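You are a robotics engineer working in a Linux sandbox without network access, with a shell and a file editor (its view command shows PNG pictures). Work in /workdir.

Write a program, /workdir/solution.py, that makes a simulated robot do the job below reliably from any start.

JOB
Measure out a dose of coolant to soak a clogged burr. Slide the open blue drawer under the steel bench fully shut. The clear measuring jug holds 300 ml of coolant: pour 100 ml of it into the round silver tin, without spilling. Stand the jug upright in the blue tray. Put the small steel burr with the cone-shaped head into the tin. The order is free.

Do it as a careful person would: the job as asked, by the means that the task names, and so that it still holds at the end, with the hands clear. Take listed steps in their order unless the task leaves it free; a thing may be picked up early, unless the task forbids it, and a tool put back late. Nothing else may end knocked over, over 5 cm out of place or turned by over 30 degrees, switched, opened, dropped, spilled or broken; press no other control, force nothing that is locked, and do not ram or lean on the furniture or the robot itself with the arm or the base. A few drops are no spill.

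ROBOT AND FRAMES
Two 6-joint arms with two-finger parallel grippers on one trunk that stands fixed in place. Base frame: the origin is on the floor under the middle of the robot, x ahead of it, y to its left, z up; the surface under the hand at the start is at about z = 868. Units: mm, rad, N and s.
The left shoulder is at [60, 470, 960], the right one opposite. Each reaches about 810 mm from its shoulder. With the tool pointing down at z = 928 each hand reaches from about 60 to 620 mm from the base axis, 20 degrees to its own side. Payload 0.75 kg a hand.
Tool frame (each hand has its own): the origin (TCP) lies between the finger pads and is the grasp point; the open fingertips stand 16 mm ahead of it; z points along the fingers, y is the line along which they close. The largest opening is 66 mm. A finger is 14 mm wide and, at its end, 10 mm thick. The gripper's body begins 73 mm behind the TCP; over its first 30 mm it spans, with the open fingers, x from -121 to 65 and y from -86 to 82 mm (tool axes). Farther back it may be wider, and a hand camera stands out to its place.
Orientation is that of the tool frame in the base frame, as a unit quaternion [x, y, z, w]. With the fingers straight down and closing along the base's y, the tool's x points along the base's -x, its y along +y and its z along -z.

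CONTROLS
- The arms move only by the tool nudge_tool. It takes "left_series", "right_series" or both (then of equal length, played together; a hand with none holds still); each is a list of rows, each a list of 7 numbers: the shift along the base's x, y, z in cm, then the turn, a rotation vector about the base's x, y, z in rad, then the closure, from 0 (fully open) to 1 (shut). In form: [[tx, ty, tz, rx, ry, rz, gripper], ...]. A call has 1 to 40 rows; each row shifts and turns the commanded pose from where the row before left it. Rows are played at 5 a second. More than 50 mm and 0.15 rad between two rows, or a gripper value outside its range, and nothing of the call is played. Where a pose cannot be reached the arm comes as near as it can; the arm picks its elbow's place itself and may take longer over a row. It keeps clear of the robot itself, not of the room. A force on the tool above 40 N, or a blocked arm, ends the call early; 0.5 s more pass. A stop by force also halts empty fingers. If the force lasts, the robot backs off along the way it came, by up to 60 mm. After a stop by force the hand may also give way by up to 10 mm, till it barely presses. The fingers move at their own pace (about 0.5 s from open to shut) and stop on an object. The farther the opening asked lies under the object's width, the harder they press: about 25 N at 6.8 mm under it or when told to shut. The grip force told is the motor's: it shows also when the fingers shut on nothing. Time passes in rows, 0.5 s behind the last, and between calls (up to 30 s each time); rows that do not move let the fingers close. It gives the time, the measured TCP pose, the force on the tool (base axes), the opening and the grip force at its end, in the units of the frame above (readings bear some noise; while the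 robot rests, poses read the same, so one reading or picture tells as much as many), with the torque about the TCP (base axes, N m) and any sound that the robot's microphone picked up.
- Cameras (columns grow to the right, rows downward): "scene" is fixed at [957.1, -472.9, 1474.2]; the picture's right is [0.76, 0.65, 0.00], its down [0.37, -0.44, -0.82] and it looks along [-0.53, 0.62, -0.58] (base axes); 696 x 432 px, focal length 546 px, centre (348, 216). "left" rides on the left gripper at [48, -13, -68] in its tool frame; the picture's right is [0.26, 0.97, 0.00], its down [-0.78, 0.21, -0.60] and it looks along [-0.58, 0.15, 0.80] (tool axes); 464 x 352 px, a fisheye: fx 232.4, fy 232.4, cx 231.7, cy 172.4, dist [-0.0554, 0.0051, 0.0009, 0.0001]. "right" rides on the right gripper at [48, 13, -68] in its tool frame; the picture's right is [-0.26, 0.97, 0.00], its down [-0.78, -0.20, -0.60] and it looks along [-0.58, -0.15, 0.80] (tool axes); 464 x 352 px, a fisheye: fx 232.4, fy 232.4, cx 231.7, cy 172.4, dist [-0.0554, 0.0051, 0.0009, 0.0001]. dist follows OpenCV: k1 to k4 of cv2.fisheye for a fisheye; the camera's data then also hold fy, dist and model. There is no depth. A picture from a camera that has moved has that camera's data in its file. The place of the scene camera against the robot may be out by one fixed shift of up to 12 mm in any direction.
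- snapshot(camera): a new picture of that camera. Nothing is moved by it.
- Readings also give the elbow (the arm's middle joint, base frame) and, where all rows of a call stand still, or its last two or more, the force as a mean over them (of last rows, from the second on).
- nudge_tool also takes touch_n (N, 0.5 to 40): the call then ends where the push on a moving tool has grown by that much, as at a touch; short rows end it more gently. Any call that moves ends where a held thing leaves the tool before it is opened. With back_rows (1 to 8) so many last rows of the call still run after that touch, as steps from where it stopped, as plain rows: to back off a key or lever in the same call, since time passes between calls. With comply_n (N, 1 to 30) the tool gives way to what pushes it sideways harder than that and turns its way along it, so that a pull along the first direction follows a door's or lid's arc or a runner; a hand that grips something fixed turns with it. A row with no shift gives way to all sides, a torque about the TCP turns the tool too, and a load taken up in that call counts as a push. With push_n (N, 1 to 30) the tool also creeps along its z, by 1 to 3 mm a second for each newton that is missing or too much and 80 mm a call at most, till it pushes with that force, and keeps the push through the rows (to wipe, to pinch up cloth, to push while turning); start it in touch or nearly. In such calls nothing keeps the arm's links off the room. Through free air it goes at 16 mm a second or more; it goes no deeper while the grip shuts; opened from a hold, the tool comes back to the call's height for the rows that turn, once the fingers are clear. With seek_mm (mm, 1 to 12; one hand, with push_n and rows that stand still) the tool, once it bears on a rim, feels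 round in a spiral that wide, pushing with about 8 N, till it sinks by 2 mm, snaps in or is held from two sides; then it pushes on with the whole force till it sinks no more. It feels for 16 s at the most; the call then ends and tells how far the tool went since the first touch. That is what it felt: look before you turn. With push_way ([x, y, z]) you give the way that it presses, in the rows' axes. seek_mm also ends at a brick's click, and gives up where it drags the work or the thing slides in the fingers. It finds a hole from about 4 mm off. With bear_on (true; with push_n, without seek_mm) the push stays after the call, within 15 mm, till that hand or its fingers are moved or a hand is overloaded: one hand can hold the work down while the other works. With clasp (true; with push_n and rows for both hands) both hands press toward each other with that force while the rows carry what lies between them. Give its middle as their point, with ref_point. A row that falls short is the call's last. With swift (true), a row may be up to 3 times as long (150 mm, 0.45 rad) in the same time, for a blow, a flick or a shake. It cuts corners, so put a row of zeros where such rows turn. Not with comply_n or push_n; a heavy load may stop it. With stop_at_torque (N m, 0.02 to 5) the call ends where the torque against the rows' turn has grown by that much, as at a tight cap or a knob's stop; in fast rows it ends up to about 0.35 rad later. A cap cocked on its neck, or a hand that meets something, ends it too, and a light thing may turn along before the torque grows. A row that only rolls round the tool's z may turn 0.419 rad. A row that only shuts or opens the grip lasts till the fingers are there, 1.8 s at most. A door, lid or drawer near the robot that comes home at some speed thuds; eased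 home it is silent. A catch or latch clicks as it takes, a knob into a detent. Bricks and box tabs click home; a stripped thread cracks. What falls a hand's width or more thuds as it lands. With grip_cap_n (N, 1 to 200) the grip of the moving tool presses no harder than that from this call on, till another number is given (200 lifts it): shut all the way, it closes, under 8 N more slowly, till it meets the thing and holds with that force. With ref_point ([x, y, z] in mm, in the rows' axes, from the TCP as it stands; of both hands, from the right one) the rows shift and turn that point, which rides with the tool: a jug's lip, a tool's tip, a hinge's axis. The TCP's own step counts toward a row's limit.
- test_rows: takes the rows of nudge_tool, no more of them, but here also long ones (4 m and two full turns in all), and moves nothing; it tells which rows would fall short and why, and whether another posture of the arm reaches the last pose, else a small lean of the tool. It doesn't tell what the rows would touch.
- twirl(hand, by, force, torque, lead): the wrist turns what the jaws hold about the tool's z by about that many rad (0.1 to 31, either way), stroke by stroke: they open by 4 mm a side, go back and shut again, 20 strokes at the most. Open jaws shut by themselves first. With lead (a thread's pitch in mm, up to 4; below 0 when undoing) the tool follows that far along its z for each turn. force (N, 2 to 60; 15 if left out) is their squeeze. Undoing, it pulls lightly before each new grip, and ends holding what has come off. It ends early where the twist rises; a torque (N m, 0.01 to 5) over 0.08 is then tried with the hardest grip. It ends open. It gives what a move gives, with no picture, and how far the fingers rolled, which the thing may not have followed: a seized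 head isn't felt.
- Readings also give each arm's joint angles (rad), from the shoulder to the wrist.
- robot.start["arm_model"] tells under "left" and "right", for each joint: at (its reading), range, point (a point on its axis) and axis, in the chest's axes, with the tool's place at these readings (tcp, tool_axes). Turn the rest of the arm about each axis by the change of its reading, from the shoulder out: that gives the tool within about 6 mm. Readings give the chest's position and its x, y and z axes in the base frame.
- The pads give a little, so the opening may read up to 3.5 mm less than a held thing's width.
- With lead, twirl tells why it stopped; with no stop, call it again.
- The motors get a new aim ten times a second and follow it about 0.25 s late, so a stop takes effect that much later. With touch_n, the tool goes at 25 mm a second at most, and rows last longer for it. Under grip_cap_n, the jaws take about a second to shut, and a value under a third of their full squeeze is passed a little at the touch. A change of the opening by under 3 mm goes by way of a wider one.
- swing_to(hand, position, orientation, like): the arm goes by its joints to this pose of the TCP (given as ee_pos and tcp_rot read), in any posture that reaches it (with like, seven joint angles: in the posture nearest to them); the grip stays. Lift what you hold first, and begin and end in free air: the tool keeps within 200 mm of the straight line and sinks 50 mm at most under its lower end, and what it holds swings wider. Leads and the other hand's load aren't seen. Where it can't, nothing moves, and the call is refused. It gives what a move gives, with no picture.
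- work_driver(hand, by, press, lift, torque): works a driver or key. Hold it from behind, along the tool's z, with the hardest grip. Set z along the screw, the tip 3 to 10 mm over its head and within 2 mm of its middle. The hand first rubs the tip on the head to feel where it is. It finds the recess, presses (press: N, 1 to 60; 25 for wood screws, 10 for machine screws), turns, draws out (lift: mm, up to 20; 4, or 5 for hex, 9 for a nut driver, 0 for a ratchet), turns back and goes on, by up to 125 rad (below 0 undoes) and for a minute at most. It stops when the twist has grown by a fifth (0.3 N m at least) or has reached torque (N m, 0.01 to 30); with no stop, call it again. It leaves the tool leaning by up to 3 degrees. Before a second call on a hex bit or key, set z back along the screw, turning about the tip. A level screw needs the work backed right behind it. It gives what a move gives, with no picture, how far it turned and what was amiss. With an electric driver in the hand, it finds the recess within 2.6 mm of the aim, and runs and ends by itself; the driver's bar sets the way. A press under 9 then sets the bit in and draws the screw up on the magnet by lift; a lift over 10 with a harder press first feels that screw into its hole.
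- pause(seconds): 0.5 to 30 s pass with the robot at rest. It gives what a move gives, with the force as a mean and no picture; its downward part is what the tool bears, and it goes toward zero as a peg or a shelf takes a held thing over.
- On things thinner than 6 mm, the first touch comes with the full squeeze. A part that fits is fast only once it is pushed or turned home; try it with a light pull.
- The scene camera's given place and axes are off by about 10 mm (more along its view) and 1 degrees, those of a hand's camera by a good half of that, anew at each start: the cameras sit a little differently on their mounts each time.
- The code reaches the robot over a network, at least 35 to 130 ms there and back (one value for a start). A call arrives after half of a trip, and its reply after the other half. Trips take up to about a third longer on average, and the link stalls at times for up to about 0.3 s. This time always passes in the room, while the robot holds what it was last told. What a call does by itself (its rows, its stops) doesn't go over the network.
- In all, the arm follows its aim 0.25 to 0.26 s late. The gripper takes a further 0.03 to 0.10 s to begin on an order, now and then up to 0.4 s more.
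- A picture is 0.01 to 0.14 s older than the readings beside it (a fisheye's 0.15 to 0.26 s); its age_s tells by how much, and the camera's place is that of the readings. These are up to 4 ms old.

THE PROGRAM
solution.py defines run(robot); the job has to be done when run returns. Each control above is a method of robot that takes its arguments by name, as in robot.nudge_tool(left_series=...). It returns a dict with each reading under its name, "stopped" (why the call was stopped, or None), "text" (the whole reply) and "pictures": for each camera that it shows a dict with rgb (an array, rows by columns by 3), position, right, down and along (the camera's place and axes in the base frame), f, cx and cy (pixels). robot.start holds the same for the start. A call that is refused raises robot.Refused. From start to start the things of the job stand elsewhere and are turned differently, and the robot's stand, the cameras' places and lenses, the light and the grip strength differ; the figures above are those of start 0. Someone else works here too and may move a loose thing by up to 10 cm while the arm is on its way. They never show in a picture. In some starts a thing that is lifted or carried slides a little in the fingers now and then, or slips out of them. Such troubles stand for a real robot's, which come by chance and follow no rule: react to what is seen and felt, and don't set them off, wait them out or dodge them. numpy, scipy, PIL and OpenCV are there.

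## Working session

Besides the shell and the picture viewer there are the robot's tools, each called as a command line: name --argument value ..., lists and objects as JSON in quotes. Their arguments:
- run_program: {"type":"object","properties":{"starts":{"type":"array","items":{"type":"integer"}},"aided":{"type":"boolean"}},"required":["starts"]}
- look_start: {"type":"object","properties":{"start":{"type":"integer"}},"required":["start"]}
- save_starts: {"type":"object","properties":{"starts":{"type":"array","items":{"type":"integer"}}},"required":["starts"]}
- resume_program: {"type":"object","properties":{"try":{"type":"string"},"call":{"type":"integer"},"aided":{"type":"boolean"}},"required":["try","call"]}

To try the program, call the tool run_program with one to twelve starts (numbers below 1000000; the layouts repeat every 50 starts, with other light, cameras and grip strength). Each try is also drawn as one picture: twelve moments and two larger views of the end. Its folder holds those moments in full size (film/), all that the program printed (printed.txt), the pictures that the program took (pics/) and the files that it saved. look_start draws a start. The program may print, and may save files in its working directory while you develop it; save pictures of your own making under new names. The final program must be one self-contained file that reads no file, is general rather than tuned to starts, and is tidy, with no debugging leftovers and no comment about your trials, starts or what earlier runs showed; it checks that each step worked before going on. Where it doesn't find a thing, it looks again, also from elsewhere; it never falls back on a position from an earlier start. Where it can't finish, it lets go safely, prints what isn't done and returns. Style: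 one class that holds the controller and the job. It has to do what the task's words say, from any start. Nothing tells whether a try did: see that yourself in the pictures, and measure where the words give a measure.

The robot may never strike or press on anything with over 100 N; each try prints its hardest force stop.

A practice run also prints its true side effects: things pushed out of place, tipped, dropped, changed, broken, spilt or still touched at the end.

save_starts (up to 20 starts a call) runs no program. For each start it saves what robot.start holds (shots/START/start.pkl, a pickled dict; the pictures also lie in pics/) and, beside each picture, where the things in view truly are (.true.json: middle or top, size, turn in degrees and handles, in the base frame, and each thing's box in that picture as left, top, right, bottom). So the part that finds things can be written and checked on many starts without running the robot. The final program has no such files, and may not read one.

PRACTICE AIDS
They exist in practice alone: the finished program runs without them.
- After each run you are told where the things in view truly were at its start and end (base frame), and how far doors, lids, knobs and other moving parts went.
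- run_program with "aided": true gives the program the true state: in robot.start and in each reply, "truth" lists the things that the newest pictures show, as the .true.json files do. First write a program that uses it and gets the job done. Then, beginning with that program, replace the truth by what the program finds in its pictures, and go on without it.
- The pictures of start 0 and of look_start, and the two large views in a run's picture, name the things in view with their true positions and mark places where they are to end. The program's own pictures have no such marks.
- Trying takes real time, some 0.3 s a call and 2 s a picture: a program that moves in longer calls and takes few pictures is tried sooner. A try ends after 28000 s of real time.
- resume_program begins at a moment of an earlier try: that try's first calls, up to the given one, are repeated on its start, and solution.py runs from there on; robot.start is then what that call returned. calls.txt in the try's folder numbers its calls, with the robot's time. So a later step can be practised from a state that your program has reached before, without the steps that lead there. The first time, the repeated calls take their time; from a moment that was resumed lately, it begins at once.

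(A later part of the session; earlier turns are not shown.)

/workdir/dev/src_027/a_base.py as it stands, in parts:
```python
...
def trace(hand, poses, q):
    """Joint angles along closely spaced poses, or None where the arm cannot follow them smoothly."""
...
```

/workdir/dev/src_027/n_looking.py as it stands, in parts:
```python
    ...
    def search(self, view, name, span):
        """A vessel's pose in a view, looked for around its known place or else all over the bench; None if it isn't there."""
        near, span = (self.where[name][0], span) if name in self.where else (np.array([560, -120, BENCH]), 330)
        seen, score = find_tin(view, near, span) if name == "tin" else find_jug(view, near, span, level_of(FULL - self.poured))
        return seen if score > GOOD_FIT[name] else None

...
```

run_program --starts '[17,10,6,57,107,55,8,12,15,16,18,20]' --aided true

```text
start 17: the program ran to its end; ended at 466 s after 290 calls; force stops 0; side effects: none; picture: runs/027_start17/film.png
truly, at the start (base frame, mm): left bench drawer middle [391.0, 200.0, 780.0], slid to 60.0 (shut 0.0, open 360.0); measuring jug middle [461.0, -12.0, 952.0], turned 115.0 degrees; offcut tin middle [400.0, -194.0, 905.0], turned 21.0 degrees; raw tray top [456.0, 277.0, 884.0], turned 168.0 degrees; cone burr middle [413.0, -300.0, 885.0], turned -90.0 degrees; blue parts tray middle [456.0, 277.0, 900.0], turned 168.0 degrees
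truly, at the end (base frame, mm): left bench drawer middle [451.0, 200.0, 780.0], slid to -0.0 (shut 0.0, open 360.0); measuring jug middle [446.0, 268.0, 956.0], turned -164.0 degrees; offcut tin middle [400.0, -194.0, 905.0], turned 21.0 degrees; raw tray top [456.0, 277.0, 884.0], turned 168.0 degrees; blue parts tray middle [456.0, 277.0, 900.0], turned 168.0 degrees; plug gauge middle [620.0, -475.0, 887.0], turned -70.0 degrees; right bench drawer middle [451.0, -660.0, 780.0], slid to 0.0 (shut 0.0, open 360.0)
truly, parts that move: left bench drawer slides from 0 (shut) to 360 (open) mm: 60 at the start, -0 to 60 on the way, -0 at the end; right bench drawer slides from 0 (shut) to 360 (open) mm: 0 at the start, 0 to 0 on the way, 0 at the end
Done; the tin holds about 101 ml.
260 trace lines; calls 290 pics 83 real 1530 s

start 10: the program ran to its end; ended at 609 s after 361 calls; force stops 0; side effects: none; picture: runs/027_start10/film.png
truly, at the start (base frame, mm): left bench drawer middle [441.0, 250.0, 780.0], slid to 60.0 (shut 0.0, open 360.0); measuring jug middle [622.0, 3.0, 952.0], turned 12.0 degrees; offcut tin middle [433.0, -99.0, 905.0], turned -2.0 degrees; raw tray top [545.0, 379.0, 884.0], turned 149.0 degrees; cone burr middle [463.0, -250.0, 885.0], turned -90.0 degrees; blue parts tray middle [545.0, 379.0, 900.0], turned 149.0 degrees; hex key middle [390.0, 120.0, 751.0], turned -90.0 degrees
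truly, at the end (base frame, mm): left bench drawer middle [501.0, 250.0, 780.0], slid to -0.0 (shut 0.0, open 360.0); measuring jug middle [551.0, 373.0, 956.0], turned 149.0 degrees; offcut tin middle [433.0, -99.0, 905.0], turned -2.0 degrees; raw tray top [545.0, 379.0, 884.0], turned 149.0 degrees; blue parts tray middle [545.0, 379.0, 900.0], turned 149.0 degrees; right bench drawer middle [500.0, -610.0, 780.0], slid to 0.0 (shut 0.0, open 360.0); plug gauge middle [670.0, -425.0, 887.0], turned -70.0 degrees
truly, parts that move: left bench drawer slides from 0 (shut) to 360 (open) mm: 60 at the start, -0 to 60 on the way, -0 at the end; right bench drawer slides from 0 (shut) to 360 (open) mm: 0 at the start, 0 to 0 on the way, 0 at the end; near spindle switch turns from 0 (shut) to 80 (open) degrees: 0 at the start, 0 to 0 on the way, 0 at the end
Done; the tin holds about 104 ml.
309 trace lines; calls 361 pics 97 real 1894 s

start 6: the program ran to its end; ended at 596 s after 359 calls; force stops 0; side effects: none; picture: runs/027_start6/film.png
truly, at the start (base frame, mm): left bench drawer middle [491.0, 200.0, 780.0], slid to 60.0 (shut 0.0, open 360.0); measuring jug middle [664.0, -44.0, 952.0], turned -9.0 degrees; offcut tin middle [503.0, -116.0, 905.0], turned 79.0 degrees; raw tray top [578.0, 370.0, 884.0], turned 135.0 degrees; cone burr middle [513.0, -300.0, 885.0], turned -90.0 degrees; blue parts tray middle [578.0, 370.0, 900.0], turned 135.0 degrees; hex key middle [440.0, 70.0, 751.0], turned -90.0 degrees
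truly, at the end (base frame, mm): left bench drawer middle [551.0, 200.0, 780.0], slid to -0.0 (shut 0.0, open 360.0); measuring jug middle [578.0, 378.0, 956.0], turned 154.0 degrees; offcut tin middle [501.0, -116.0, 905.0], turned 80.0 degrees; raw tray top [578.0, 370.0, 884.0], turned 135.0 degrees; blue parts tray middle [578.0, 370.0, 900.0], turned 135.0 degrees
truly, parts that move: left bench drawer slides from 0 (shut) to 360 (open) mm: 60 at the start, -0 to 60 on the way, -0 at the end; right bench drawer slides from 0 (shut) to 360 (open) mm: 0 at the start, 0 to 0 on the way, 0 at the end
Done; the tin holds about 101 ml.
312 trace lines; calls 359 pics 106 real 1810 s

start 57: the program ran to its end; ended at 483 s after 292 calls; force stops 0; side effects: none; picture: runs/027_start57/film.png
truly, at the start (base frame, mm): left bench drawer middle [441.0, 200.0, 780.0], slid to 60.0 (shut 0.0, open 360.0); measuring jug middle [564.0, -36.0, 952.0], turned -167.0 degrees; offcut tin middle [492.0, -226.0, 905.0], turned -5.0 degrees; raw tray top [584.0, 293.0, 884.0], turned -86.0 degrees; cone burr middle [463.0, -300.0, 885.0], turned -90.0 degrees; hex key middle [390.0, 70.0, 751.0], turned -90.0 degrees; blue parts tray middle [584.0, 293.0, 900.0], turned -86.0 degrees; index card middle [665.0, -220.0, 881.0], turned -96.0 degrees
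truly, at the end (base frame, mm): left bench drawer middle [501.0, 200.0, 780.0], slid to -0.0 (shut 0.0, open 360.0); measuring jug middle [588.0, 235.0, 956.0], turned 122.0 degrees; offcut tin middle [493.0, -229.0, 905.0], turned -5.0 degrees; raw tray top [584.0, 293.0, 884.0], turned -86.0 degrees; blue parts tray middle [584.0, 293.0, 900.0], turned -86.0 degrees; plug gauge middle [670.0, -475.0, 887.0], turned -70.0 degrees; right bench drawer middle [501.0, -660.0, 780.0], slid to 0.0 (shut 0.0, open 360.0)
truly, parts that move: left bench drawer slides from 0 (shut) to 360 (open) mm: 60 at the start, -0 to 60 on the way, -0 at the end; right bench drawer slides from 0 (shut) to 360 (open) mm: 0 at the start, 0 to 0 on the way, 0 at the end; near spindle switch turns from 0 (shut) to 80 (open) degrees: 0 at the start, 0 to 0 on the way, 0 at the end; bleed button slides from 0 (shut) to 4 (open) mm: -0 at the start, -0 to -0 on the way, -0 at the end; main air valve turns from 0 (shut) to 90 (open) degrees: 0 at the start, 0 to 0 on the way, 0 at the end
Done; the tin holds about 108 ml.
259 trace lines; calls 292 pics 87 real 1637 s

start 107: the program ran to its end; ended at 483 s after 285 calls; force stops 0; side effects: none; picture: runs/027_start107/film.png
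truly, at the start (base frame, mm): left bench drawer middle [441.0, 200.0, 780.0], slid to 60.0 (shut 0.0, open 360.0); measuring jug middle [564.0, -36.0, 952.0], turned -167.0 degrees; offcut tin middle [492.0, -226.0, 905.0], turned -5.0 degrees; raw tray top [584.0, 293.0, 884.0], turned -87.0 degrees; cone burr middle [463.0, -300.0, 885.0], turned -90.0 degrees; hex key middle [390.0, 70.0, 751.0], turned -90.0 degrees; blue parts tray middle [584.0, 293.0, 900.0], turned -87.0 degrees
truly, at the end (base frame, mm): left bench drawer middle [501.0, 200.0, 780.0], slid to -0.0 (shut 0.0, open 360.0); measuring jug middle [587.0, 235.0, 956.0], turned 122.0 degrees; offcut tin middle [495.0, -229.0, 905.0], turned -6.0 degrees; raw tray top [584.0, 293.0, 884.0], turned -87.0 degrees; blue parts tray middle [584.0, 293.0, 900.0], turned -87.0 degrees; plug gauge middle [670.0, -475.0, 887.0], turned -70.0 degrees; right bench drawer middle [500.0, -660.0, 780.0], slid to 0.0 (shut 0.0, open 360.0)
truly, parts that move: left bench drawer slides from 0 (shut) to 360 (open) mm: 60 at the start, -0 to 60 on the way, -0 at the end; right bench drawer slides from 0 (shut) to 360 (open) mm: 0 at the start, 0 to 0 on the way, 0 at the end; near spindle switch turns from 0 (shut) to 80 (open) degrees: 0 at the start, 0 to 0 on the way, 0 at the end; bleed button slides from 0 (shut) to 4 (open) mm: -0 at the start, -0 to -0 on the way, -0 at the end; main air valve turns from 0 (shut) to 90 (open) degrees: 0 at the start, 0 to 0 on the way, 0 at the end
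Trouble in trying to stand the jug in the tray: the jug has turned far in the fingers
Done; the tin holds about 147 ml.
256 trace lines; calls 285 pics 85 real 1520 s

start 55: the program ran to its end; ended at 537 s after 326 calls; force stops 0; side effects: none; picture: runs/027_start55/film.png
truly, at the start (base frame, mm): left bench drawer middle [491.0, 200.0, 780.0], slid to 60.0 (shut 0.0, open 360.0); measuring jug middle [522.0, -53.0, 952.0], turned -163.0 degrees; offcut tin middle [467.0, -219.0, 905.0], turned -147.0 degrees; raw tray top [609.0, 274.0, 884.0], turned -148.0 degrees; cone burr middle [513.0, -300.0, 885.0], turned -90.0 degrees; hex key middle [440.0, 70.0, 751.0], turned -90.0 degrees
truly, at the end (base frame, mm): left bench drawer middle [551.0, 200.0, 780.0], slid to -0.0 (shut 0.0, open 360.0); measuring jug middle [595.0, 250.0, 956.0], turned -148.0 degrees; offcut tin middle [470.0, -218.0, 905.0], turned -154.0 degrees; raw tray top [609.0, 274.0, 884.0], turned -148.0 degrees; blue parts tray middle [609.0, 274.0, 900.0], turned -148.0 degrees
truly, parts that move: left bench drawer slides from 0 (shut) to 360 (open) mm: 60 at the start, -0 to 60 on the way, -0 at the end; right bench drawer slides from 0 (shut) to 360 (open) mm: 0 at the start, 0 to 0 on the way, 0 at the end
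Trouble in trying to stand the jug in the tray: the jug has slid far in the fingers
Done; the tin holds about 100 ml.
300 trace lines; calls 326 pics 92 real 1758 s

start 8: the program ran to its end; ended at 660 s after 399 calls; force stops 0; side effects: none; picture: runs/027_start8/film.png
truly, at the start (base frame, mm): left bench drawer middle [491.0, 200.0, 780.0], slid to 60.0 (shut 0.0, open 360.0); measuring jug middle [539.0, -49.0, 952.0], turned -15.0 degrees; offcut tin middle [539.0, -221.0, 905.0], turned 81.0 degrees; raw tray top [688.0, 347.0, 884.0], turned -174.0 degrees; cone burr middle [513.0, -300.0, 885.0], turned -90.0 degrees; hex key middle [440.0, 70.0, 751.0], turned -90.0 degrees
truly, at the end (base frame, mm): left bench drawer middle [551.0, 200.0, 780.0], slid to -0.0 (shut 0.0, open 360.0); measuring jug middle [686.0, 341.0, 956.0], turned -175.0 degrees; offcut tin middle [540.0, -223.0, 905.0], turned 82.0 degrees; raw tray top [688.0, 347.0, 884.0], turned -174.0 degrees
truly, parts that move: left bench drawer slides from 0 (shut) to 360 (open) mm: 60 at the start, -0 to 60 on the way, -0 at the end; right bench drawer slides from 0 (shut) to 360 (open) mm: 0 at the start, 0 to 0 on the way, 0 at the end; bleed button slides from 0 (shut) to 4 (open) mm: -0 at the start, -0 to -0 on the way, -0 at the end; main air valve turns from 0 (shut) to 90 (open) degrees: 0 at the start, 0 to 0 on the way, 0 at the end; pressure knob turns from 0 (shut) to 160 (open) degrees: 120 at the start, 120 to 120 on the way, 120 at the end
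Trouble in trying to stand the jug in the tray: the jug has slid far in the fingers
Trouble in trying to stand the jug in the tray: the jug has slid far in the fingers
Done; the tin holds about 106 ml.
369 trace lines; calls 399 pics 110 real 1932 s

start 12: the program ran to its end; ended at 428 s after 274 calls; force stops 0; side effects: none; picture: runs/027_start12/film.png
truly, at the start (base frame, mm): left bench drawer middle [441.0, 200.0, 780.0], slid to 60.0 (shut 0.0, open 360.0); measuring jug middle [515.0, -61.0, 952.0], turned 171.0 degrees; offcut tin middle [541.0, -201.0, 905.0], turned 7.0 degrees; raw tray top [560.0, 219.0, 884.0], turned -12.0 degrees; cone burr middle [463.0, -300.0, 885.0], turned -90.0 degrees; blue parts tray middle [560.0, 219.0, 900.0], turned -12.0 degrees; hex key middle [390.0, 70.0, 751.0], turned -90.0 degrees
truly, at the end (base frame, mm): left bench drawer middle [501.0, 200.0, 780.0], slid to -0.0 (shut 0.0, open 360.0); measuring jug middle [562.0, 203.0, 956.0], turned -164.0 degrees; offcut tin middle [536.0, -208.0, 905.0], turned 7.0 degrees; raw tray top [560.0, 219.0, 884.0], turned -12.0 degrees; blue parts tray middle [560.0, 219.0, 900.0], turned -12.0 degrees; plug gauge middle [670.0, -475.0, 887.0], turned -70.0 degrees
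truly, parts that move: left bench drawer slides from 0 (shut) to 360 (open) mm: 60 at the start, -0 to 60 on the way, -0 at the end; right bench drawer slides from 0 (shut) to 360 (open) mm: 0 at the start, 0 to 0 on the way, 0 at the end; near spindle switch turns from 0 (shut) to 80 (open) degrees: 0 at the start, 0 to 0 on the way, 0 at the end
Done; the tin holds about 101 ml.
237 trace lines; calls 274 pics 85 real 1466 s

start 15: the program ran to its end; ended at 452 s after 276 calls; force stops 0; side effects: none; picture: runs/027_start15/film.png
truly, at the start (base frame, mm): left bench drawer middle [441.0, 150.0, 780.0], slid to 60.0 (shut 0.0, open 360.0); measuring jug middle [551.0, -82.0, 952.0], turned 168.0 degrees; offcut tin middle [441.0, -243.0, 905.0], turned -157.0 degrees; raw tray top [572.0, 278.0, 884.0], turned 57.0 degrees; cone burr middle [463.0, -350.0, 885.0], turned -90.0 degrees; hex key middle [390.0, 20.0, 751.0], turned -90.0 degrees; blue parts tray middle [572.0, 278.0, 900.0], turned 57.0 degrees
truly, at the end (base frame, mm): left bench drawer middle [501.0, 150.0, 780.0], slid to -0.0 (shut 0.0, open 360.0); measuring jug middle [562.0, 230.0, 956.0], turned -152.0 degrees; offcut tin middle [440.0, -244.0, 905.0], turned -158.0 degrees; raw tray top [572.0, 278.0, 884.0], turned 57.0 degrees; blue parts tray middle [572.0, 278.0, 900.0], turned 57.0 degrees; plug gauge middle [670.0, -525.0, 887.0], turned -70.0 degrees
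truly, parts that move: left bench drawer slides from 0 (shut) to 360 (open) mm: 60 at the start, -0 to 60 on the way, -0 at the end; right bench drawer slides from 0 (shut) to 360 (open) mm: 0 at the start, 0 to 0 on the way, 0 at the end
Trouble in trying to stand the jug in the tray: the jug has turned far in the fingers
Done; the tin holds about 106 ml.
244 trace lines; calls 276 pics 86 real 1569 s

start 16: the program ran to its end; ended at 541 s after 309 calls; force stops 0; side effects: none; picture: runs/027_start16/film.png
truly, at the start (base frame, mm): left bench drawer middle [441.0, 200.0, 780.0], slid to 60.0 (shut 0.0, open 360.0); measuring jug middle [582.0, -38.0, 952.0], turned 19.0 degrees; offcut tin middle [393.0, -131.0, 905.0], turned 59.0 degrees; raw tray top [573.0, 349.0, 884.0], turned -93.0 degrees; cone burr middle [463.0, -300.0, 885.0], turned -90.0 degrees; blue parts tray middle [573.0, 349.0, 900.0], turned -93.0 degrees; hex key middle [390.0, 70.0, 751.0], turned -90.0 degrees; spanner middle [500.0, 180.0, 754.0], turned 6.0 degrees
truly, at the end (base frame, mm): left bench drawer middle [501.0, 200.0, 780.0], slid to -0.0 (shut 0.0, open 360.0); measuring jug middle [582.0, 378.0, 956.0], turned 104.0 degrees; offcut tin middle [393.0, -131.0, 905.0], turned 59.0 degrees; raw tray top [573.0, 349.0, 884.0], turned -93.0 degrees; blue parts tray middle [573.0, 349.0, 900.0], turned -93.0 degrees; plug gauge middle [670.0, -475.0, 887.0], turned -70.0 degrees
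truly, parts that move: left bench drawer slides from 0 (shut) to 360 (open) mm: 60 at the start, -0 to 60 on the way, -0 at the end; right bench drawer slides from 0 (shut) to 360 (open) mm: 0 at the start, 0 to 0 on the way, 0 at the end; bleed button slides from 0 (shut) to 4 (open) mm: -0 at the start, -0 to -0 on the way, -0 at the end; main air valve turns from 0 (shut) to 90 (open) degrees: 0 at the start, 0 to 0 on the way, 0 at the end
Done; the tin holds about 102 ml.
285 trace lines; calls 309 pics 88 real 1809 s

start 18: the program ran to its end; ended at 652 s after 394 calls; force stops 0; side effects: none; picture: runs/027_start18/film.png
truly, at the start (base frame, mm): left bench drawer middle [441.0, 150.0, 780.0], slid to 60.0 (shut 0.0, open 360.0); measuring jug middle [475.0, 42.0, 952.0], turned 161.0 degrees; offcut tin middle [564.0, -368.0, 905.0], turned 109.0 degrees; raw tray top [561.0, 328.0, 884.0], turned -10.0 degrees; cone burr middle [463.0, -350.0, 885.0], turned -90.0 degrees; hex key middle [390.0, 20.0, 751.0], turned -90.0 degrees
truly, at the end (base frame, mm): left bench drawer middle [501.0, 150.0, 780.0], slid to -0.0 (shut 0.0, open 360.0); measuring jug middle [565.0, 325.0, 956.0], turned -168.0 degrees; offcut tin middle [564.0, -368.0, 905.0], turned 109.0 degrees; raw tray top [561.0, 328.0, 884.0], turned -10.0 degrees; blue parts tray middle [561.0, 328.0, 900.0], turned -10.0 degrees; plug gauge middle [670.0, -525.0, 887.0], turned -70.0 degrees
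truly, parts that move: left bench drawer slides from 0 (shut) to 360 (open) mm: 60 at the start, -0 to 60 on the way, -0 at the end; right bench drawer slides from 0 (shut) to 360 (open) mm: 0 at the start, 0 to 0 on the way, 0 at the end; near spindle switch turns from 0 (shut) to 80 (open) degrees: 0 at the start, 0 to 0 on the way, 0 at the end
Trouble in trying to pour the dose: the jug has turned far in the fingers
Done; the tin holds about 102 ml.
352 trace lines; calls 394 pics 121 real 2050 s

start 20: the program ran to its end; ended at 469 s after 277 calls; force stops 0; side effects: none; picture: runs/027_start20/film.png
truly, at the start (base frame, mm): left bench drawer middle [491.0, 200.0, 780.0], slid to 60.0 (shut 0.0, open 360.0); measuring jug middle [485.0, -60.0, 952.0], turned -97.0 degrees; offcut tin middle [548.0, -224.0, 905.0], turned 9.0 degrees; raw tray top [655.0, 312.0, 884.0], turned 95.0 degrees; cone burr middle [513.0, -300.0, 885.0], turned -90.0 degrees; hex key middle [440.0, 70.0, 751.0], turned -90.0 degrees
truly, at the end (base frame, mm): left bench drawer middle [551.0, 200.0, 780.0], slid to -0.0 (shut 0.0, open 360.0); measuring jug middle [665.0, 243.0, 956.0], turned 126.0 degrees; offcut tin middle [548.0, -225.0, 905.0], turned 9.0 degrees; raw tray top [655.0, 312.0, 884.0], turned 95.0 degrees; blue parts tray middle [655.0, 312.0, 900.0], turned 95.0 degrees
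truly, parts that move: left bench drawer slides from 0 (shut) to 360 (open) mm: 60 at the start, -0 to 60 on the way, -0 at the end; right bench drawer slides from 0 (shut) to 360 (open) mm: 0 at the start, 0 to 0 on the way, 0 at the end; bleed button slides from 0 (shut) to 4 (open) mm: -0 at the start, -0 to -0 on the way, -0 at the end; main air valve turns from 0 (shut) to 90 (open) degrees: 0 at the start, 0 to 0 on the way, 0 at the end; pressure knob turns from 0 (shut) to 160 (open) degrees: 120 at the start, 120 to 120 on the way, 120 at the end
Done; the tin holds about 104 ml.
238 trace lines; calls 277 pics 91 real 1662 s
```

```bash
cd /workdir/runs; for s in 107 57 8 15; do echo == $s; awk '/> instalments/{f=1} f{print} /< instalments/{f=0}' 027_start$s/trace.txt | grep -E "tip|gauge|see_hold" | sed -E 's/est \[[^]]*\] //; s/F=\[[^]]*\]//; s/b=[0-9.]* //; s/\[\[[^]]*\]\]//' | cut -c1-210 | awk '{ if ($4=="tip") {printf "%s ", $5} else print "\n" $0}' | grep -v '^$'; done 2>&1 | cut -c1-260
```

```text
== 107
[1.73,0.07,0,44,60] 
140 258.3 < see_hold [] -> False sc=0.81 slid d=[ 2.6 -0.4  5.7] r=[-0.   4.9 -0.3] ([ 517. -393.  943.] yaw-86 tilt43.8) w=21.7 q3=69  TRUE [508.0, -356.0, 1006.0] y-86.0 t45 f892.0
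141 258.3 < gauge [([ 497. -231.  879.] yaw-0 tilt1.3)] -> 0.00 sc=0.81 slid d=[ 2.6 -0.4  5.7] r=[-0.   4.9 -0.3] ([ 517. -393.  943.] yaw-86 tilt43.8) w=21.7 q3=69  TRUE [508.0, -356.0, 1006.0] y-86.0 t45 f89
[1.73,0.07,44,52.28,40] [1.73,0.07,52.28,56.28,20] [1.73,0.07,56.28,50.28,30] 
147 269.4 < gauge [([ 497. -231.  879.] yaw-0 tilt1.3)] -> 0.00 sc=0.81 slid d=[ 2.6 -0.4  5.7] r=[-0.   4.9 -0.3] ([ 521. -396.  949.] yaw-88 tilt50.5) w=21.7 q3=68  TRUE [510.0, -352.0, 1008.0] y-89.0 t51 f89
148 269.4 < see_hold [] -> False sc=0.81 slid d=[ 2.6 -0.4  5.7] r=[-0.   4.9 -0.3] ([ 521. -396.  949.] yaw-88 tilt50.5) w=21.7 q3=68  TRUE [510.0, -352.0, 1008.0] y-89.0 t51 f891.0
149 269.4 < gauge [([ 497. -231.  879.] yaw-0 tilt1.3)] -> 0.00 sc=0.81 slid d=[ 2.6 -0.4  5.7] r=[-0.   4.9 -0.3] ([ 521. -396.  949.] yaw-88 tilt50.5) w=21.7 q3=68  TRUE [510.0, -352.0, 1007.0] y-89.0 t51 f89
[1.73,0.07,50.28,54.48,40] [1.73,0.07,54.48,58.48,20] [1.73,0.07,58.48,52.48,30] 
155 279.9 < gauge [([ 497. -231.  879.] yaw-0 tilt1.3)] -> 1.59 sc=0.81 slid d=[ 2.6 -0.4  5.7] r=[-0.   4.9 -0.3] ([ 521. -394.  951.] yaw-88 tilt52.7) w=21.7 q3=68  TRUE [510.0, -348.0, 1008.0] y-89.0 t53 f89
156 279.9 < see_hold [] -> False sc=0.83 slid d=[ 2.6 -0.4  5.7] r=[-0.   4.9 -0.3] ([ 521. -394.  951.] yaw-88 tilt52.7) w=21.7 q3=68  TRUE [510.0, -348.0, 1008.0] y-89.0 t53 f891.0
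157 279.9 < gauge [([ 497. -231.  879.] yaw-0 tilt1.3)] -> 2.63 sc=0.83 slid d=[ 2.6 -0.4  5.7] r=[-0.   4.9 -0.3] ([ 521. -394.  951.] yaw-88 tilt52.7) w=21.7 q3=68  TRUE [510.0, -348.0, 1008.0] y-89.0 t53 f89
[1.73,0.07,52.48,56.68,40] [1.73,0.07,56.68,60.68,20] [1.73,0.07,60.68,54.68,30] 
163 290.5 < gauge [([ 497. -231.  879.] yaw-0 tilt1.3)] -> 39.48 sc=0.83 slid d=[ 2.6 -0.4  5.7] r=[-0.   4.9 -0.3] ([ 521. -394.  953.] yaw-89 tilt55.0) w=21.7 q3=67  TRUE [509.0, -346.0, 1007.0] y-89.0 t56 f8
164 290.5 < see_hold [] -> False sc=0.83 slid d=[ 2.6 -0.4  5.7] r=[-0.   4.9 -0.3] ([ 521. -394.  953.] yaw-89 tilt55.0) w=21.7 q3=67  TRUE [509.0, -346.0, 1007.0] y-89.0 t56 f891.0
165 290.5 < gauge [([ 497. -231.  879.] yaw-0 tilt1.3)] -> 41.78 sc=0.83 slid d=[ 2.6 -0.4  5.7] r=[-0.   4.9 -0.3] ([ 521. -394.  953.] yaw-89 tilt55.0) w=21.7 q3=67  TRUE [509.0, -347.0, 1007.0] y-90.0 t56 f8
[1.73,0.07,54.68,58.74,40] [1.73,0.07,58.74,62.74,20] [1.73,0.07,62.74,56.74,30] 
173 301.1 < gauge [([ 497. -231.  879.] yaw-0 tilt1.3)] -> 84.95 sc=0.83 slid d=[ 2.6 -0.4  5.7] r=[-0.   4.9 -0.3] ([ 521. -393.  953.] yaw-89 tilt57.0) w=21.7 q3=67  TRUE [509.0, -344.0, 1006.0] y-90.0 t58 f8
174 301.1 < see_hold [] -> False sc=0.88 slid d=[ 2.6 -0.4  5.7] r=[-0.   4.9 -0.3] ([ 521. -393.  953.] yaw-89 tilt57.0) w=21.7 q3=67  TRUE [509.0, -344.0, 1006.0] y-90.0 t58 f890.0
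177 301.1 < gauge [([ 497. -231.  879.] yaw-0 tilt1.3)] -> 84.23 sc=0.88 slid d=[ 2.6 -0.4  5.7] r=[-0.   4.9 -0.3] ([ 521. -393.  953.] yaw-89 tilt57.0) w=21.7 q3=67  TRUE [509.0, -344.0, 1006.0] y-90.0 t58 f8
[1.73,0.07,56.74,59.11,40] [1.73,0.07,59.11,63.11,20] [1.73,0.07,63.11,57.11,30] 
185 311.9 < gauge [([ 497. -231.  879.] yaw-0 tilt1.3)] -> 146.58 sc=0.88 slid d=[ 2.6 -0.4  5.7] r=[-0.   4.9 -0.3] ([ 521. -393.  954.] yaw-89 tilt57.3) w=21.4 q3=67  TRUE [510.0, -347.0, 999.0] y-91.0 t62 f8
186 311.9 < see_hold [] -> True sc=0.81 slid d=[ 7.7 -0.5  9.4] r=[-0.   8.2 -0.3] ([ 523. -399.  950.] yaw-90 tilt60.7) w=21.4 q3=67  TRUE [510.0, -347.0, 999.0] y-91.0 t62 f884.0
[1.73,0.07,53.11,0,60] 
== 57
[1.74,0.07,0,44,60] 
140 254.9 < see_hold [] -> False sc=0.78 slid d=[ 3.2 -0.9  3.4] r=[-0.2  5.   0.2] ([ 523. -390.  947.] yaw-87 tilt44.2) w=21.6 q3=68  TRUE [511.0, -354.0, 1012.0] y-87.0 t44 f896.0
141 254.9 < gauge [([ 496. -228.  878.] yaw-0 tilt0.1)] -> 0.00 sc=0.78 slid d=[ 3.2 -0.9  3.4] r=[-0.2  5.   0.2] ([ 523. -390.  947.] yaw-87 tilt44.2) w=21.6 q3=68  TRUE [510.0, -353.0, 1012.0] y-87.0 t44 f89
[1.74,0.07,44,52.28,40] [1.74,0.07,52.28,56.28,20] [1.74,0.07,56.28,50.28,30] 
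147 265.9 < gauge [([ 496. -228.  878.] yaw-0 tilt0.1)] -> 0.00 sc=0.78 slid d=[ 3.2 -0.9  3.4] r=[-0.2  5.   0.2] ([ 519. -392.  948.] yaw-87 tilt50.3) w=21.6 q3=68  TRUE [507.0, -349.0, 1008.0] y-87.0 t50 f89
148 265.9 < see_hold [] -> False sc=0.82 slid d=[ 3.2 -0.9  3.4] r=[-0.2  5.   0.2] ([ 519. -392.  948.] yaw-87 tilt50.3) w=21.6 q3=68  TRUE [507.0, -349.0, 1008.0] y-87.0 t50 f892.0
149 265.9 < gauge [([ 496. -228.  878.] yaw-0 tilt0.1)] -> 0.00 sc=0.82 slid d=[ 3.2 -0.9  3.4] r=[-0.2  5.   0.2] ([ 519. -392.  948.] yaw-87 tilt50.3) w=21.6 q3=68  TRUE [507.0, -349.0, 1008.0] y-87.0 t50 f89
[1.74,0.07,50.28,54.48,40] [1.74,0.07,54.48,58.48,20] [1.74,0.07,58.48,52.48,30] 
155 276.2 < gauge [([ 496. -228.  878.] yaw-0 tilt0.1)] -> 0.00 sc=0.82 slid d=[ 3.2 -0.9  3.4] r=[-0.2  5.   0.2] ([ 520. -391.  950.] yaw-87 tilt52.2) w=21.6 q3=67  TRUE [508.0, -347.0, 1008.0] y-87.0 t52 f89
156 276.2 < see_hold [] -> False sc=0.82 slid d=[ 3.2 -0.9  3.4] r=[-0.2  5.   0.2] ([ 520. -391.  950.] yaw-87 tilt52.2) w=21.6 q3=67  TRUE [508.0, -347.0, 1008.0] y-87.0 t52 f892.0
157 276.2 < gauge [([ 496. -228.  878.] yaw-0 tilt0.1)] -> 0.00 sc=0.82 slid d=[ 3.2 -0.9  3.4] r=[-0.2  5.   0.2] ([ 520. -391.  950.] yaw-87 tilt52.2) w=21.6 q3=67  TRUE [508.0, -347.0, 1008.0] y-87.0 t52 f89
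[1.74,0.07,52.48,56.68,40] [1.74,0.07,56.68,60.68,20] [1.74,0.07,60.68,54.68,30] 
163 286.6 < gauge [([ 496. -228.  878.] yaw-0 tilt0.1)] -> 21.71 sc=0.82 slid d=[ 3.2 -0.9  3.4] r=[-0.2  5.   0.2] ([ 520. -389.  951.] yaw-88 tilt54.3) w=21.6 q3=67  TRUE [507.0, -343.0, 1007.0] y-88.0 t55 f8
164 286.6 < see_hold [] -> False sc=0.84 slid d=[ 3.2 -0.9  3.4] r=[-0.2  5.   0.2] ([ 520. -389.  951.] yaw-88 tilt54.3) w=21.6 q3=67  TRUE [507.0, -343.0, 1007.0] y-88.0 t55 f891.0
165 286.6 < gauge [([ 496. -228.  878.] yaw-0 tilt0.1)] -> 21.84 sc=0.84 slid d=[ 3.2 -0.9  3.4] r=[-0.2  5.   0.2] ([ 520. -389.  951.] yaw-88 tilt54.3) w=21.6 q3=67  TRUE [507.0, -343.0, 1007.0] y-88.0 t55 f8
[1.74,0.07,54.68,58.88,40] [1.74,0.07,58.88,62.88,20] [1.74,0.07,62.88,56.88,30] 
171 297.2 < gauge [([ 496. -228.  878.] yaw-0 tilt0.1)] -> 65.23 sc=0.84 slid d=[ 3.2 -0.9  3.4] r=[-0.2  5.   0.2] ([ 521. -389.  952.] yaw-88 tilt56.9) w=21.6 q3=67  TRUE [507.0, -340.0, 1006.0] y-89.0 t57 f8
172 297.2 < see_hold [] -> False sc=0.84 slid d=[ 3.2 -0.9  3.4] r=[-0.2  5.   0.2] ([ 521. -389.  952.] yaw-88 tilt56.9) w=21.6 q3=67  TRUE [507.0, -340.0, 1006.0] y-89.0 t57 f891.0
173 297.2 < gauge [([ 496. -228.  878.] yaw-0 tilt0.1)] -> 64.54 sc=0.84 slid d=[ 3.2 -0.9  3.4] r=[-0.2  5.   0.2] ([ 521. -389.  952.] yaw-88 tilt56.9) w=21.6 q3=67  TRUE [507.0, -340.0, 1007.0] y-89.0 t57 f8
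[1.74,0.07,56.88,59.98,40] [1.74,0.07,59.98,63.98,20] [1.74,0.07,63.98,57.98,30] 
181 307.4 < gauge [([ 496. -228.  878.] yaw-0 tilt0.1)] -> 93.16 sc=0.84 slid d=[ 3.2 -0.9  3.4] r=[-0.2  5.   0.2] ([ 521. -390.  954.] yaw-89 tilt57.9) w=21.6 q3=67  TRUE [507.0, -341.0, 1007.0] y-89.0 t58 f8
182 307.4 < see_hold [] -> False sc=0.84 slid d=[ 3.2 -0.9  3.4] r=[-0.2  5.   0.2] ([ 521. -390.  954.] yaw-89 tilt57.9) w=21.6 q3=67  TRUE [507.0, -341.0, 1007.0] y-89.0 t58 f892.0
185 307.4 < gauge [([ 496. -228.  878.] yaw-0 tilt0.1)] -> 93.26 sc=0.84 slid d=[ 3.2 -0.9  3.4] r=[-0.2  5.   0.2] ([ 521. -390.  954.] yaw-89 tilt57.9) w=21.6 q3=67  TRUE [507.0, -341.0, 1007.0] y-89.0 t58 f8
[1.74,0.07,57.98,60.05,40] [1.74,0.07,60.05,64.05,20] [1.74,0.07,64.05,58.05,30] 
193 317.9 < gauge [([ 496. -228.  878.] yaw-0 tilt0.1)] -> 108.09 sc=0.84 slid d=[ 3.2 -0.9  3.4] r=[-0.2  5.   0.2] ([ 520. -390.  953.] yaw-89 tilt58.0) w=21.6 q3=67  TRUE [506.0, -340.0, 1006.0] y-89.0 t58 f
194 317.9 < see_hold [] -> False sc=0.84 slid d=[ 3.2 -0.9  3.4] r=[-0.2  5.   0.2] ([ 520. -390.  953.] yaw-89 tilt58.0) w=21.6 q3=67  TRUE [506.0, -340.0, 1006.0] y-89.0 t58 f891.0
[1.74,0.07,54.05,0,60] 
== 8
[1.62,0.21,0,44,60] 
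151 290.3 < see_hold [] -> False sc=0.78 slid d=[ 3.6 -1.   5.3] r=[-0.   3.3 -0.3] ([ 544. -379.  945.] yaw-104 tilt44.1) w=21.7 q3=73  TRUE [529.0, -347.0, 1010.0] y-105.0 t45 f890.0
152 290.3 < gauge [([ 545. -213.  878.] yaw-0 tilt1.0)] -> 0.00 sc=0.78 slid d=[ 3.6 -1.   5.3] r=[-0.   3.3 -0.3] ([ 544. -379.  945.] yaw-104 tilt44.1) w=21.7 q3=73  TRUE [530.0, -347.0, 1010.0] y-105.0 t45 f
[1.62,0.21,44,52.84,40] [1.62,0.21,52.84,56.84,20] [1.62,0.21,56.84,50.84,30] 
158 301.5 < gauge [([ 545. -213.  878.] yaw-0 tilt1.0)] -> 0.00 sc=0.78 slid d=[ 3.6 -1.   5.3] r=[-0.   3.3 -0.3] ([ 547. -380.  951.] yaw-107 tilt50.2) w=21.7 q3=70  TRUE [531.0, -341.0, 1012.0] y-108.0 t51 f
159 301.5 < see_hold [] -> False sc=0.78 slid d=[ 3.6 -1.   5.3] r=[-0.   3.3 -0.3] ([ 547. -380.  951.] yaw-107 tilt50.2) w=21.7 q3=70  TRUE [531.0, -341.0, 1012.0] y-108.0 t51 f890.0
160 301.5 < gauge [([ 545. -213.  878.] yaw-0 tilt1.0)] -> 0.00 sc=0.78 slid d=[ 3.6 -1.   5.3] r=[-0.   3.3 -0.3] ([ 547. -380.  951.] yaw-107 tilt50.2) w=21.7 q3=70  TRUE [531.0, -341.0, 1012.0] y-108.0 t51 f
[1.62,0.21,50.84,55.04,40] [1.62,0.21,55.04,59.04,20] [1.62,0.21,59.04,53.04,30] 
166 312.2 < gauge [([ 545. -213.  878.] yaw-0 tilt1.0)] -> 0.00 sc=0.78 slid d=[ 3.6 -1.   5.3] r=[-0.   3.3 -0.3] ([ 547. -381.  952.] yaw-107 tilt52.6) w=21.7 q3=70  TRUE [531.0, -339.0, 1010.0] y-109.0 t53 f
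167 312.2 < see_hold [] -> False sc=0.77 slid d=[ 3.6 -1.   5.3] r=[-0.   3.3 -0.3] ([ 547. -381.  952.] yaw-107 tilt52.6) w=21.7 q3=70  TRUE [531.0, -339.0, 1010.0] y-109.0 t53 f888.0
168 312.2 < gauge [([ 545. -213.  878.] yaw-0 tilt1.0)] -> 0.00 sc=0.77 slid d=[ 3.6 -1.   5.3] r=[-0.   3.3 -0.3] ([ 547. -381.  952.] yaw-107 tilt52.6) w=21.7 q3=70  TRUE [531.0, -339.0, 1010.0] y-109.0 t53 f
[1.62,0.21,53.04,57.24,40] [1.62,0.21,57.24,61.24,20] [1.62,0.21,61.24,55.24,30] 
174 322.7 < gauge [([ 545. -213.  878.] yaw-0 tilt1.0)] -> 34.30 sc=0.77 slid d=[ 3.6 -1.   5.3] r=[-0.   3.3 -0.3] ([ 547. -381.  954.] yaw-108 tilt54.9) w=21.7 q3=69  TRUE [531.0, -337.0, 1010.0] y-110.0 t56 
175 322.7 < see_hold [] -> False sc=0.81 slid d=[ 3.6 -1.   5.3] r=[-0.   3.3 -0.3] ([ 547. -381.  954.] yaw-108 tilt54.9) w=21.7 q3=69  TRUE [531.0, -337.0, 1010.0] y-110.0 t56 f888.0
176 322.7 < gauge [([ 545. -213.  878.] yaw-0 tilt1.0)] -> 34.24 sc=0.81 slid d=[ 3.6 -1.   5.3] r=[-0.   3.3 -0.3] ([ 547. -381.  954.] yaw-108 tilt54.9) w=21.7 q3=69  TRUE [531.0, -337.0, 1010.0] y-110.0 t56 
[1.62,0.21,55.24,59.44,40] [1.62,0.21,59.44,63.44,20] [1.62,0.21,63.44,57.44,30] 
184 333.3 < gauge [([ 545. -213.  878.] yaw-0 tilt1.0)] -> 81.09 sc=0.81 slid d=[ 3.6 -1.   5.3] r=[-0.   3.3 -0.3] ([ 547. -380.  955.] yaw-110 tilt57.1) w=21.7 q3=68  TRUE [530.0, -334.0, 1010.0] y-112.0 t58 
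185 333.3 < see_hold [] -> False sc=0.81 slid d=[ 3.6 -1.   5.3] r=[-0.   3.3 -0.3] ([ 547. -380.  955.] yaw-110 tilt57.1) w=21.7 q3=68  TRUE [530.0, -334.0, 1010.0] y-112.0 t58 f888.0
186 333.3 < gauge [([ 545. -213.  878.] yaw-0 tilt1.0)] -> 79.91 sc=0.81 slid d=[ 3.6 -1.   5.3] r=[-0.   3.3 -0.3] ([ 547. -380.  955.] yaw-110 tilt57.1) w=21.7 q3=68  TRUE [530.0, -334.0, 1010.0] y-112.0 t58 
[1.62,0.21,57.44,59.95,40] [1.62,0.21,59.95,63.95,20] [1.62,0.21,63.95,57.95,30] 
194 343.6 < gauge [([ 545. -213.  878.] yaw-0 tilt1.0)] -> 93.63 sc=0.81 slid d=[ 3.6 -1.   5.3] r=[-0.   3.3 -0.3] ([ 546. -378.  955.] yaw-110 tilt57.6) w=21.7 q3=68  TRUE [529.0, -332.0, 1009.0] y-112.0 t58 
195 343.6 < see_hold [] -> False sc=0.80 slid d=[ 3.6 -1.   5.3] r=[-0.   3.3 -0.3] ([ 546. -378.  955.] yaw-110 tilt57.6) w=21.7 q3=68  TRUE [529.0, -332.0, 1009.0] y-112.0 t58 f888.0
198 343.6 < gauge [([ 545. -213.  878.] yaw-0 tilt1.0)] -> 94.40 sc=0.80 slid d=[ 3.6 -1.   5.3] r=[-0.   3.3 -0.3] ([ 546. -378.  955.] yaw-110 tilt57.6) w=21.7 q3=68  TRUE [529.0, -332.0, 1009.0] y-112.0 t58 
[1.62,0.21,57.95,60.00,40] [1.62,0.21,60.00,64.00,20] [1.62,0.21,64.00,58.00,30] 
206 353.8 < gauge [([ 545. -213.  878.] yaw-0 tilt1.0)] -> 106.26 sc=0.80 slid d=[ 3.6 -1.   5.3] r=[-0.   3.3 -0.3] ([ 548. -377.  955.] yaw-110 tilt57.7) w=21.7 q3=68  TRUE [531.0, -331.0, 1009.0] y-112.0 t58
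207 353.8 < see_hold [] -> False sc=0.79 slid d=[ 3.6 -1.   5.3] r=[-0.   3.3 -0.3] ([ 548. -377.  955.] yaw-110 tilt57.7) w=21.7 q3=68  TRUE [531.0, -331.0, 1009.0] y-112.0 t58 f888.0
[1.62,0.21,54.00,0,60] 
== 15
[1.76,0.00,0,44,60] 
118 223.3 < see_hold [] -> False sc=0.81 slid d=[ 2.7 -0.3  7.2] r=[ 0.   7.3 -0.3] ([ 472. -410.  947.] yaw-80 tilt44.5) w=22.0 q3=79  TRUE [470.0, -372.0, 1010.0] y-80.0 t45 f896.0
119 223.3 < gauge [([ 436. -245.  878.] yaw-0 tilt0.6)] -> 0.00 sc=0.81 slid d=[ 2.7 -0.3  7.2] r=[ 0.   7.3 -0.3] ([ 472. -410.  947.] yaw-80 tilt44.5) w=22.0 q3=79  TRUE [470.0, -372.0, 1010.0] y-80.0 t45 f89
[1.76,0.00,44,52.00,40] [1.76,0.00,52.00,56.00,20] [1.76,0.00,56.00,50.00,30] 
125 234.3 < gauge [([ 436. -245.  878.] yaw-0 tilt0.6)] -> 0.00 sc=0.81 slid d=[ 2.7 -0.3  7.2] r=[ 0.   7.3 -0.3] ([ 468. -410.  946.] yaw-78 tilt50.4) w=22.0 q3=79  TRUE [466.0, -366.0, 1004.0] y-78.0 t50 f89
126 234.3 < see_hold [] -> False sc=0.83 slid d=[ 2.7 -0.3  7.2] r=[ 0.   7.3 -0.3] ([ 468. -410.  946.] yaw-78 tilt50.4) w=22.0 q3=79  TRUE [465.0, -366.0, 1004.0] y-78.0 t50 f890.0
127 234.3 < gauge [([ 436. -245.  878.] yaw-0 tilt0.6)] -> 0.00 sc=0.83 slid d=[ 2.7 -0.3  7.2] r=[ 0.   7.3 -0.3] ([ 468. -410.  946.] yaw-78 tilt50.4) w=22.0 q3=79  TRUE [465.0, -366.0, 1003.0] y-78.0 t50 f89
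[1.76,0.00,50.00,54.20,40] [1.76,0.00,54.20,58.20,20] [1.76,0.00,58.20,52.20,30] 
133 244.9 < gauge [([ 436. -245.  878.] yaw-0 tilt0.6)] -> 0.00 sc=0.83 slid d=[ 2.7 -0.3  7.2] r=[ 0.   7.3 -0.3] ([ 468. -410.  948.] yaw-79 tilt52.4) w=22.0 q3=79  TRUE [466.0, -364.0, 1004.0] y-79.0 t52 f89
134 244.9 < see_hold [] -> False sc=0.82 slid d=[ 2.7 -0.3  7.2] r=[ 0.   7.3 -0.3] ([ 468. -410.  948.] yaw-79 tilt52.4) w=22.0 q3=79  TRUE [466.0, -364.0, 1004.0] y-79.0 t52 f891.0
135 244.9 < gauge [([ 436. -245.  878.] yaw-0 tilt0.6)] -> 0.00 sc=0.82 slid d=[ 2.7 -0.3  7.2] r=[ 0.   7.3 -0.3] ([ 468. -410.  948.] yaw-79 tilt52.4) w=22.0 q3=79  TRUE [466.0, -364.0, 1004.0] y-79.0 t52 f89
[1.76,0.00,52.20,56.40,40] [1.76,0.00,56.40,60.40,20] [1.76,0.00,60.40,54.40,30] 
141 255.3 < gauge [([ 436. -245.  878.] yaw-0 tilt0.6)] -> 17.06 sc=0.82 slid d=[ 2.7 -0.3  7.2] r=[ 0.   7.3 -0.3] ([ 470. -409.  952.] yaw-80 tilt54.7) w=22.0 q3=78  TRUE [466.0, -360.0, 1006.0] y-80.0 t55 f8
142 255.3 < see_hold [] -> False sc=0.82 slid d=[ 2.7 -0.3  7.2] r=[ 0.   7.3 -0.3] ([ 470. -409.  952.] yaw-80 tilt54.7) w=22.0 q3=78  TRUE [466.0, -360.0, 1006.0] y-80.0 t55 f893.0
143 255.3 < gauge [([ 436. -245.  878.] yaw-0 tilt0.6)] -> 16.62 sc=0.82 slid d=[ 2.7 -0.3  7.2] r=[ 0.   7.3 -0.3] ([ 470. -409.  952.] yaw-80 tilt54.7) w=22.0 q3=78  TRUE [466.0, -360.0, 1006.0] y-80.0 t55 f8
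[1.76,0.00,54.40,58.60,40] [1.76,0.00,58.60,62.60,20] [1.76,0.00,62.60,56.60,30] 
149 265.6 < gauge [([ 436. -245.  878.] yaw-0 tilt0.6)] -> 68.31 sc=0.82 slid d=[ 2.7 -0.3  7.2] r=[ 0.   7.3 -0.3] ([ 469. -410.  954.] yaw-80 tilt56.8) w=22.0 q3=78  TRUE [465.0, -359.0, 1006.0] y-80.0 t57 f8
150 265.6 < see_hold [] -> False sc=0.86 slid d=[ 2.7 -0.3  7.2] r=[ 0.   7.3 -0.3] ([ 469. -410.  954.] yaw-80 tilt56.8) w=22.0 q3=78  TRUE [465.0, -359.0, 1006.0] y-80.0 t57 f893.0
151 265.6 < gauge [([ 436. -245.  878.] yaw-0 tilt0.6)] -> 69.01 sc=0.86 slid d=[ 2.7 -0.3  7.2] r=[ 0.   7.3 -0.3] ([ 469. -410.  954.] yaw-80 tilt56.8) w=22.0 q3=78  TRUE [465.0, -359.0, 1006.0] y-80.0 t57 f8
[1.76,0.00,56.60,59.59,40] [1.76,0.00,59.59,63.59,20] [1.76,0.00,63.59,57.59,30] 
159 275.9 < gauge [([ 436. -245.  878.] yaw-0 tilt0.6)] -> 91.17 sc=0.86 slid d=[ 2.7 -0.3  7.2] r=[ 0.   7.3 -0.3] ([ 469. -408.  955.] yaw-80 tilt57.7) w=22.0 q3=78  TRUE [465.0, -357.0, 1006.0] y-80.0 t58 f8
160 275.9 < see_hold [] -> False sc=0.86 slid d=[ 2.7 -0.3  7.2] r=[ 0.   7.3 -0.3] ([ 469. -408.  955.] yaw-80 tilt57.7) w=22.0 q3=78  TRUE [465.0, -357.0, 1006.0] y-80.0 t58 f893.0
163 275.9 < gauge [([ 436. -245.  878.] yaw-0 tilt0.6)] -> 91.06 sc=0.86 slid d=[ 2.7 -0.3  7.2] r=[ 0.   7.3 -0.3] ([ 469. -408.  955.] yaw-80 tilt57.7) w=22.0 q3=78  TRUE [465.0, -357.0, 1006.0] y-80.0 t58 f8
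[1.76,0.00,57.59,59.73,40] [1.76,0.00,59.73,63.73,20] [1.76,0.00,63.73,57.73,30] 
171 286.9 < gauge [([ 436. -245.  878.] yaw-0 tilt0.6)] -> 106.44 sc=0.86 slid d=[ 2.7 -0.3  7.2] r=[ 0.   7.3 -0.3] ([ 470. -409.  955.] yaw-80 tilt58.3) w=22.0 q3=78  TRUE [465.0, -357.0, 1006.0] y-81.0 t58 f
172 286.9 < see_hold [] -> False sc=0.86 slid d=[ 2.7 -0.3  7.2] r=[ 0.   7.3 -0.3] ([ 470. -409.  955.] yaw-80 tilt58.3) w=22.0 q3=78  TRUE [465.0, -357.0, 1006.0] y-81.0 t58 f893.0
[1.76,0.00,53.73,0,60] 
```

```bash
cd /workdir/dev; cat > i3.py <<'EOF'
import glob,re,numpy as np,sys
rows=[]
for r in sorted(glob.glob('/workdir/runs/02[3-9]_*/trace.txt')):
    seq=[]; peak=None; cur=None
    for l in open(r):
        if '> instalments' in l: cur=[]; seq.append(cur); peak=None
        m=re.search(r'< tip \[[^,]*,([^,]*),([^,]*),([^,]*),20\]',l)
        if m: peak=float(m.group(3))
        m=re.search(r'< gauge .*-> ([\d.]+) ',l)
        if m and peak is not None: cur.append([peak,float(m.group(1)),0]); peak=None
        if '< see_hold [] -> True' in l and cur: cur[-1][2]=1
        if '< instalments' in l or '! instalments' in l: cur=None
    for c in seq:
        print(r[14:-10],' '.join('%.1f:%.0f%s'%(p,d,'*' if s else '') for p,d,s in c))
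        for a,b,c_ in zip(c,c[1:],c[2:]):
            if not(b[2] or c_[2]) and b[1]>8: rows.append((c_[1]-b[1],b[1]-a[1],c_[0]-b[0],b[1]))
R=np.array(rows); print(len(R))
for name,m in (('all',R[:,0]>-99),('late',R[:,3]>55)):
    A=np.c_[R[m,1],R[m,2],np.ones(m.sum())]; x=np.linalg.lstsq(A,R[m,0],rcond=None)[0]; print(name,x,np.std(A@x-R[m,0]),m.sum())
for r in R[R[:,3]>70]: print(r.round(2),end=' ')
EOF
python i3.py
```

```text
023_start1 56.0:0 58.2:0 60.4:2 62.6:47 64.4:90 64.6:100
023_start10 56.6:0 58.8:0 61.0:28 63.2:78 63.8:96 63.8:103
023_start7 56.3:0 58.5:0 60.7:0 62.9:50 64.6:91 64.7:104
023_start9 57.4:0 59.6:11 61.8:49 63.5:89 63.7:96 63.7:104
024_start0 57.4:0 59.6:9 61.8:47 63.6:85 63.9:101
024_start13 57.4:0 59.6:0 61.8:7 64.0:63 65.2:89 65.4:100
024_start2 56.6:0 58.8:0 61.0:33 63.2:80 63.7:99
024_start36 56.3:0 58.5:0 60.7:10 62.9:58 64.2:98*
024_start5 56.8:0 59.0:0 61.2:34 63.4:82 63.9:96 63.9:101
024_start57 56.3:0 58.5:0 60.7:39 62.7:80 63.3:99
026_start10 56.6:0 58.8:0* 57.3:0 59.5:0 61.7:0 63.9:0 66.1:0* 64.6:98*
026_start11 56.6:0 58.8:0 61.0:27* 59.5:29* 58.0:25 60.2:27 62.4:60 63.6:91 63.8:102
026_start14 56.3:0 58.5:0 60.7:3 62.9:55 64.4:88 64.6:102
026_start17 56.0:0 58.2:0 60.4:42 62.4:83 62.8:97
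026_start19 57.1:0 59.3:0 61.5:34 63.7:81 64.2:98
026_start24 56.6:0 58.8:4 61.0:35 63.2:86 63.5:101Traceback (most recent call last):
  File "/workdir/dev/i3.py", line 10, in <module>
    if m and peak is not None: cur.append([peak,float(m.group(1)),0]); peak=None
                               ^^^^^^^^^^
AttributeError: 'NoneType' object has no attribute 'append'
```

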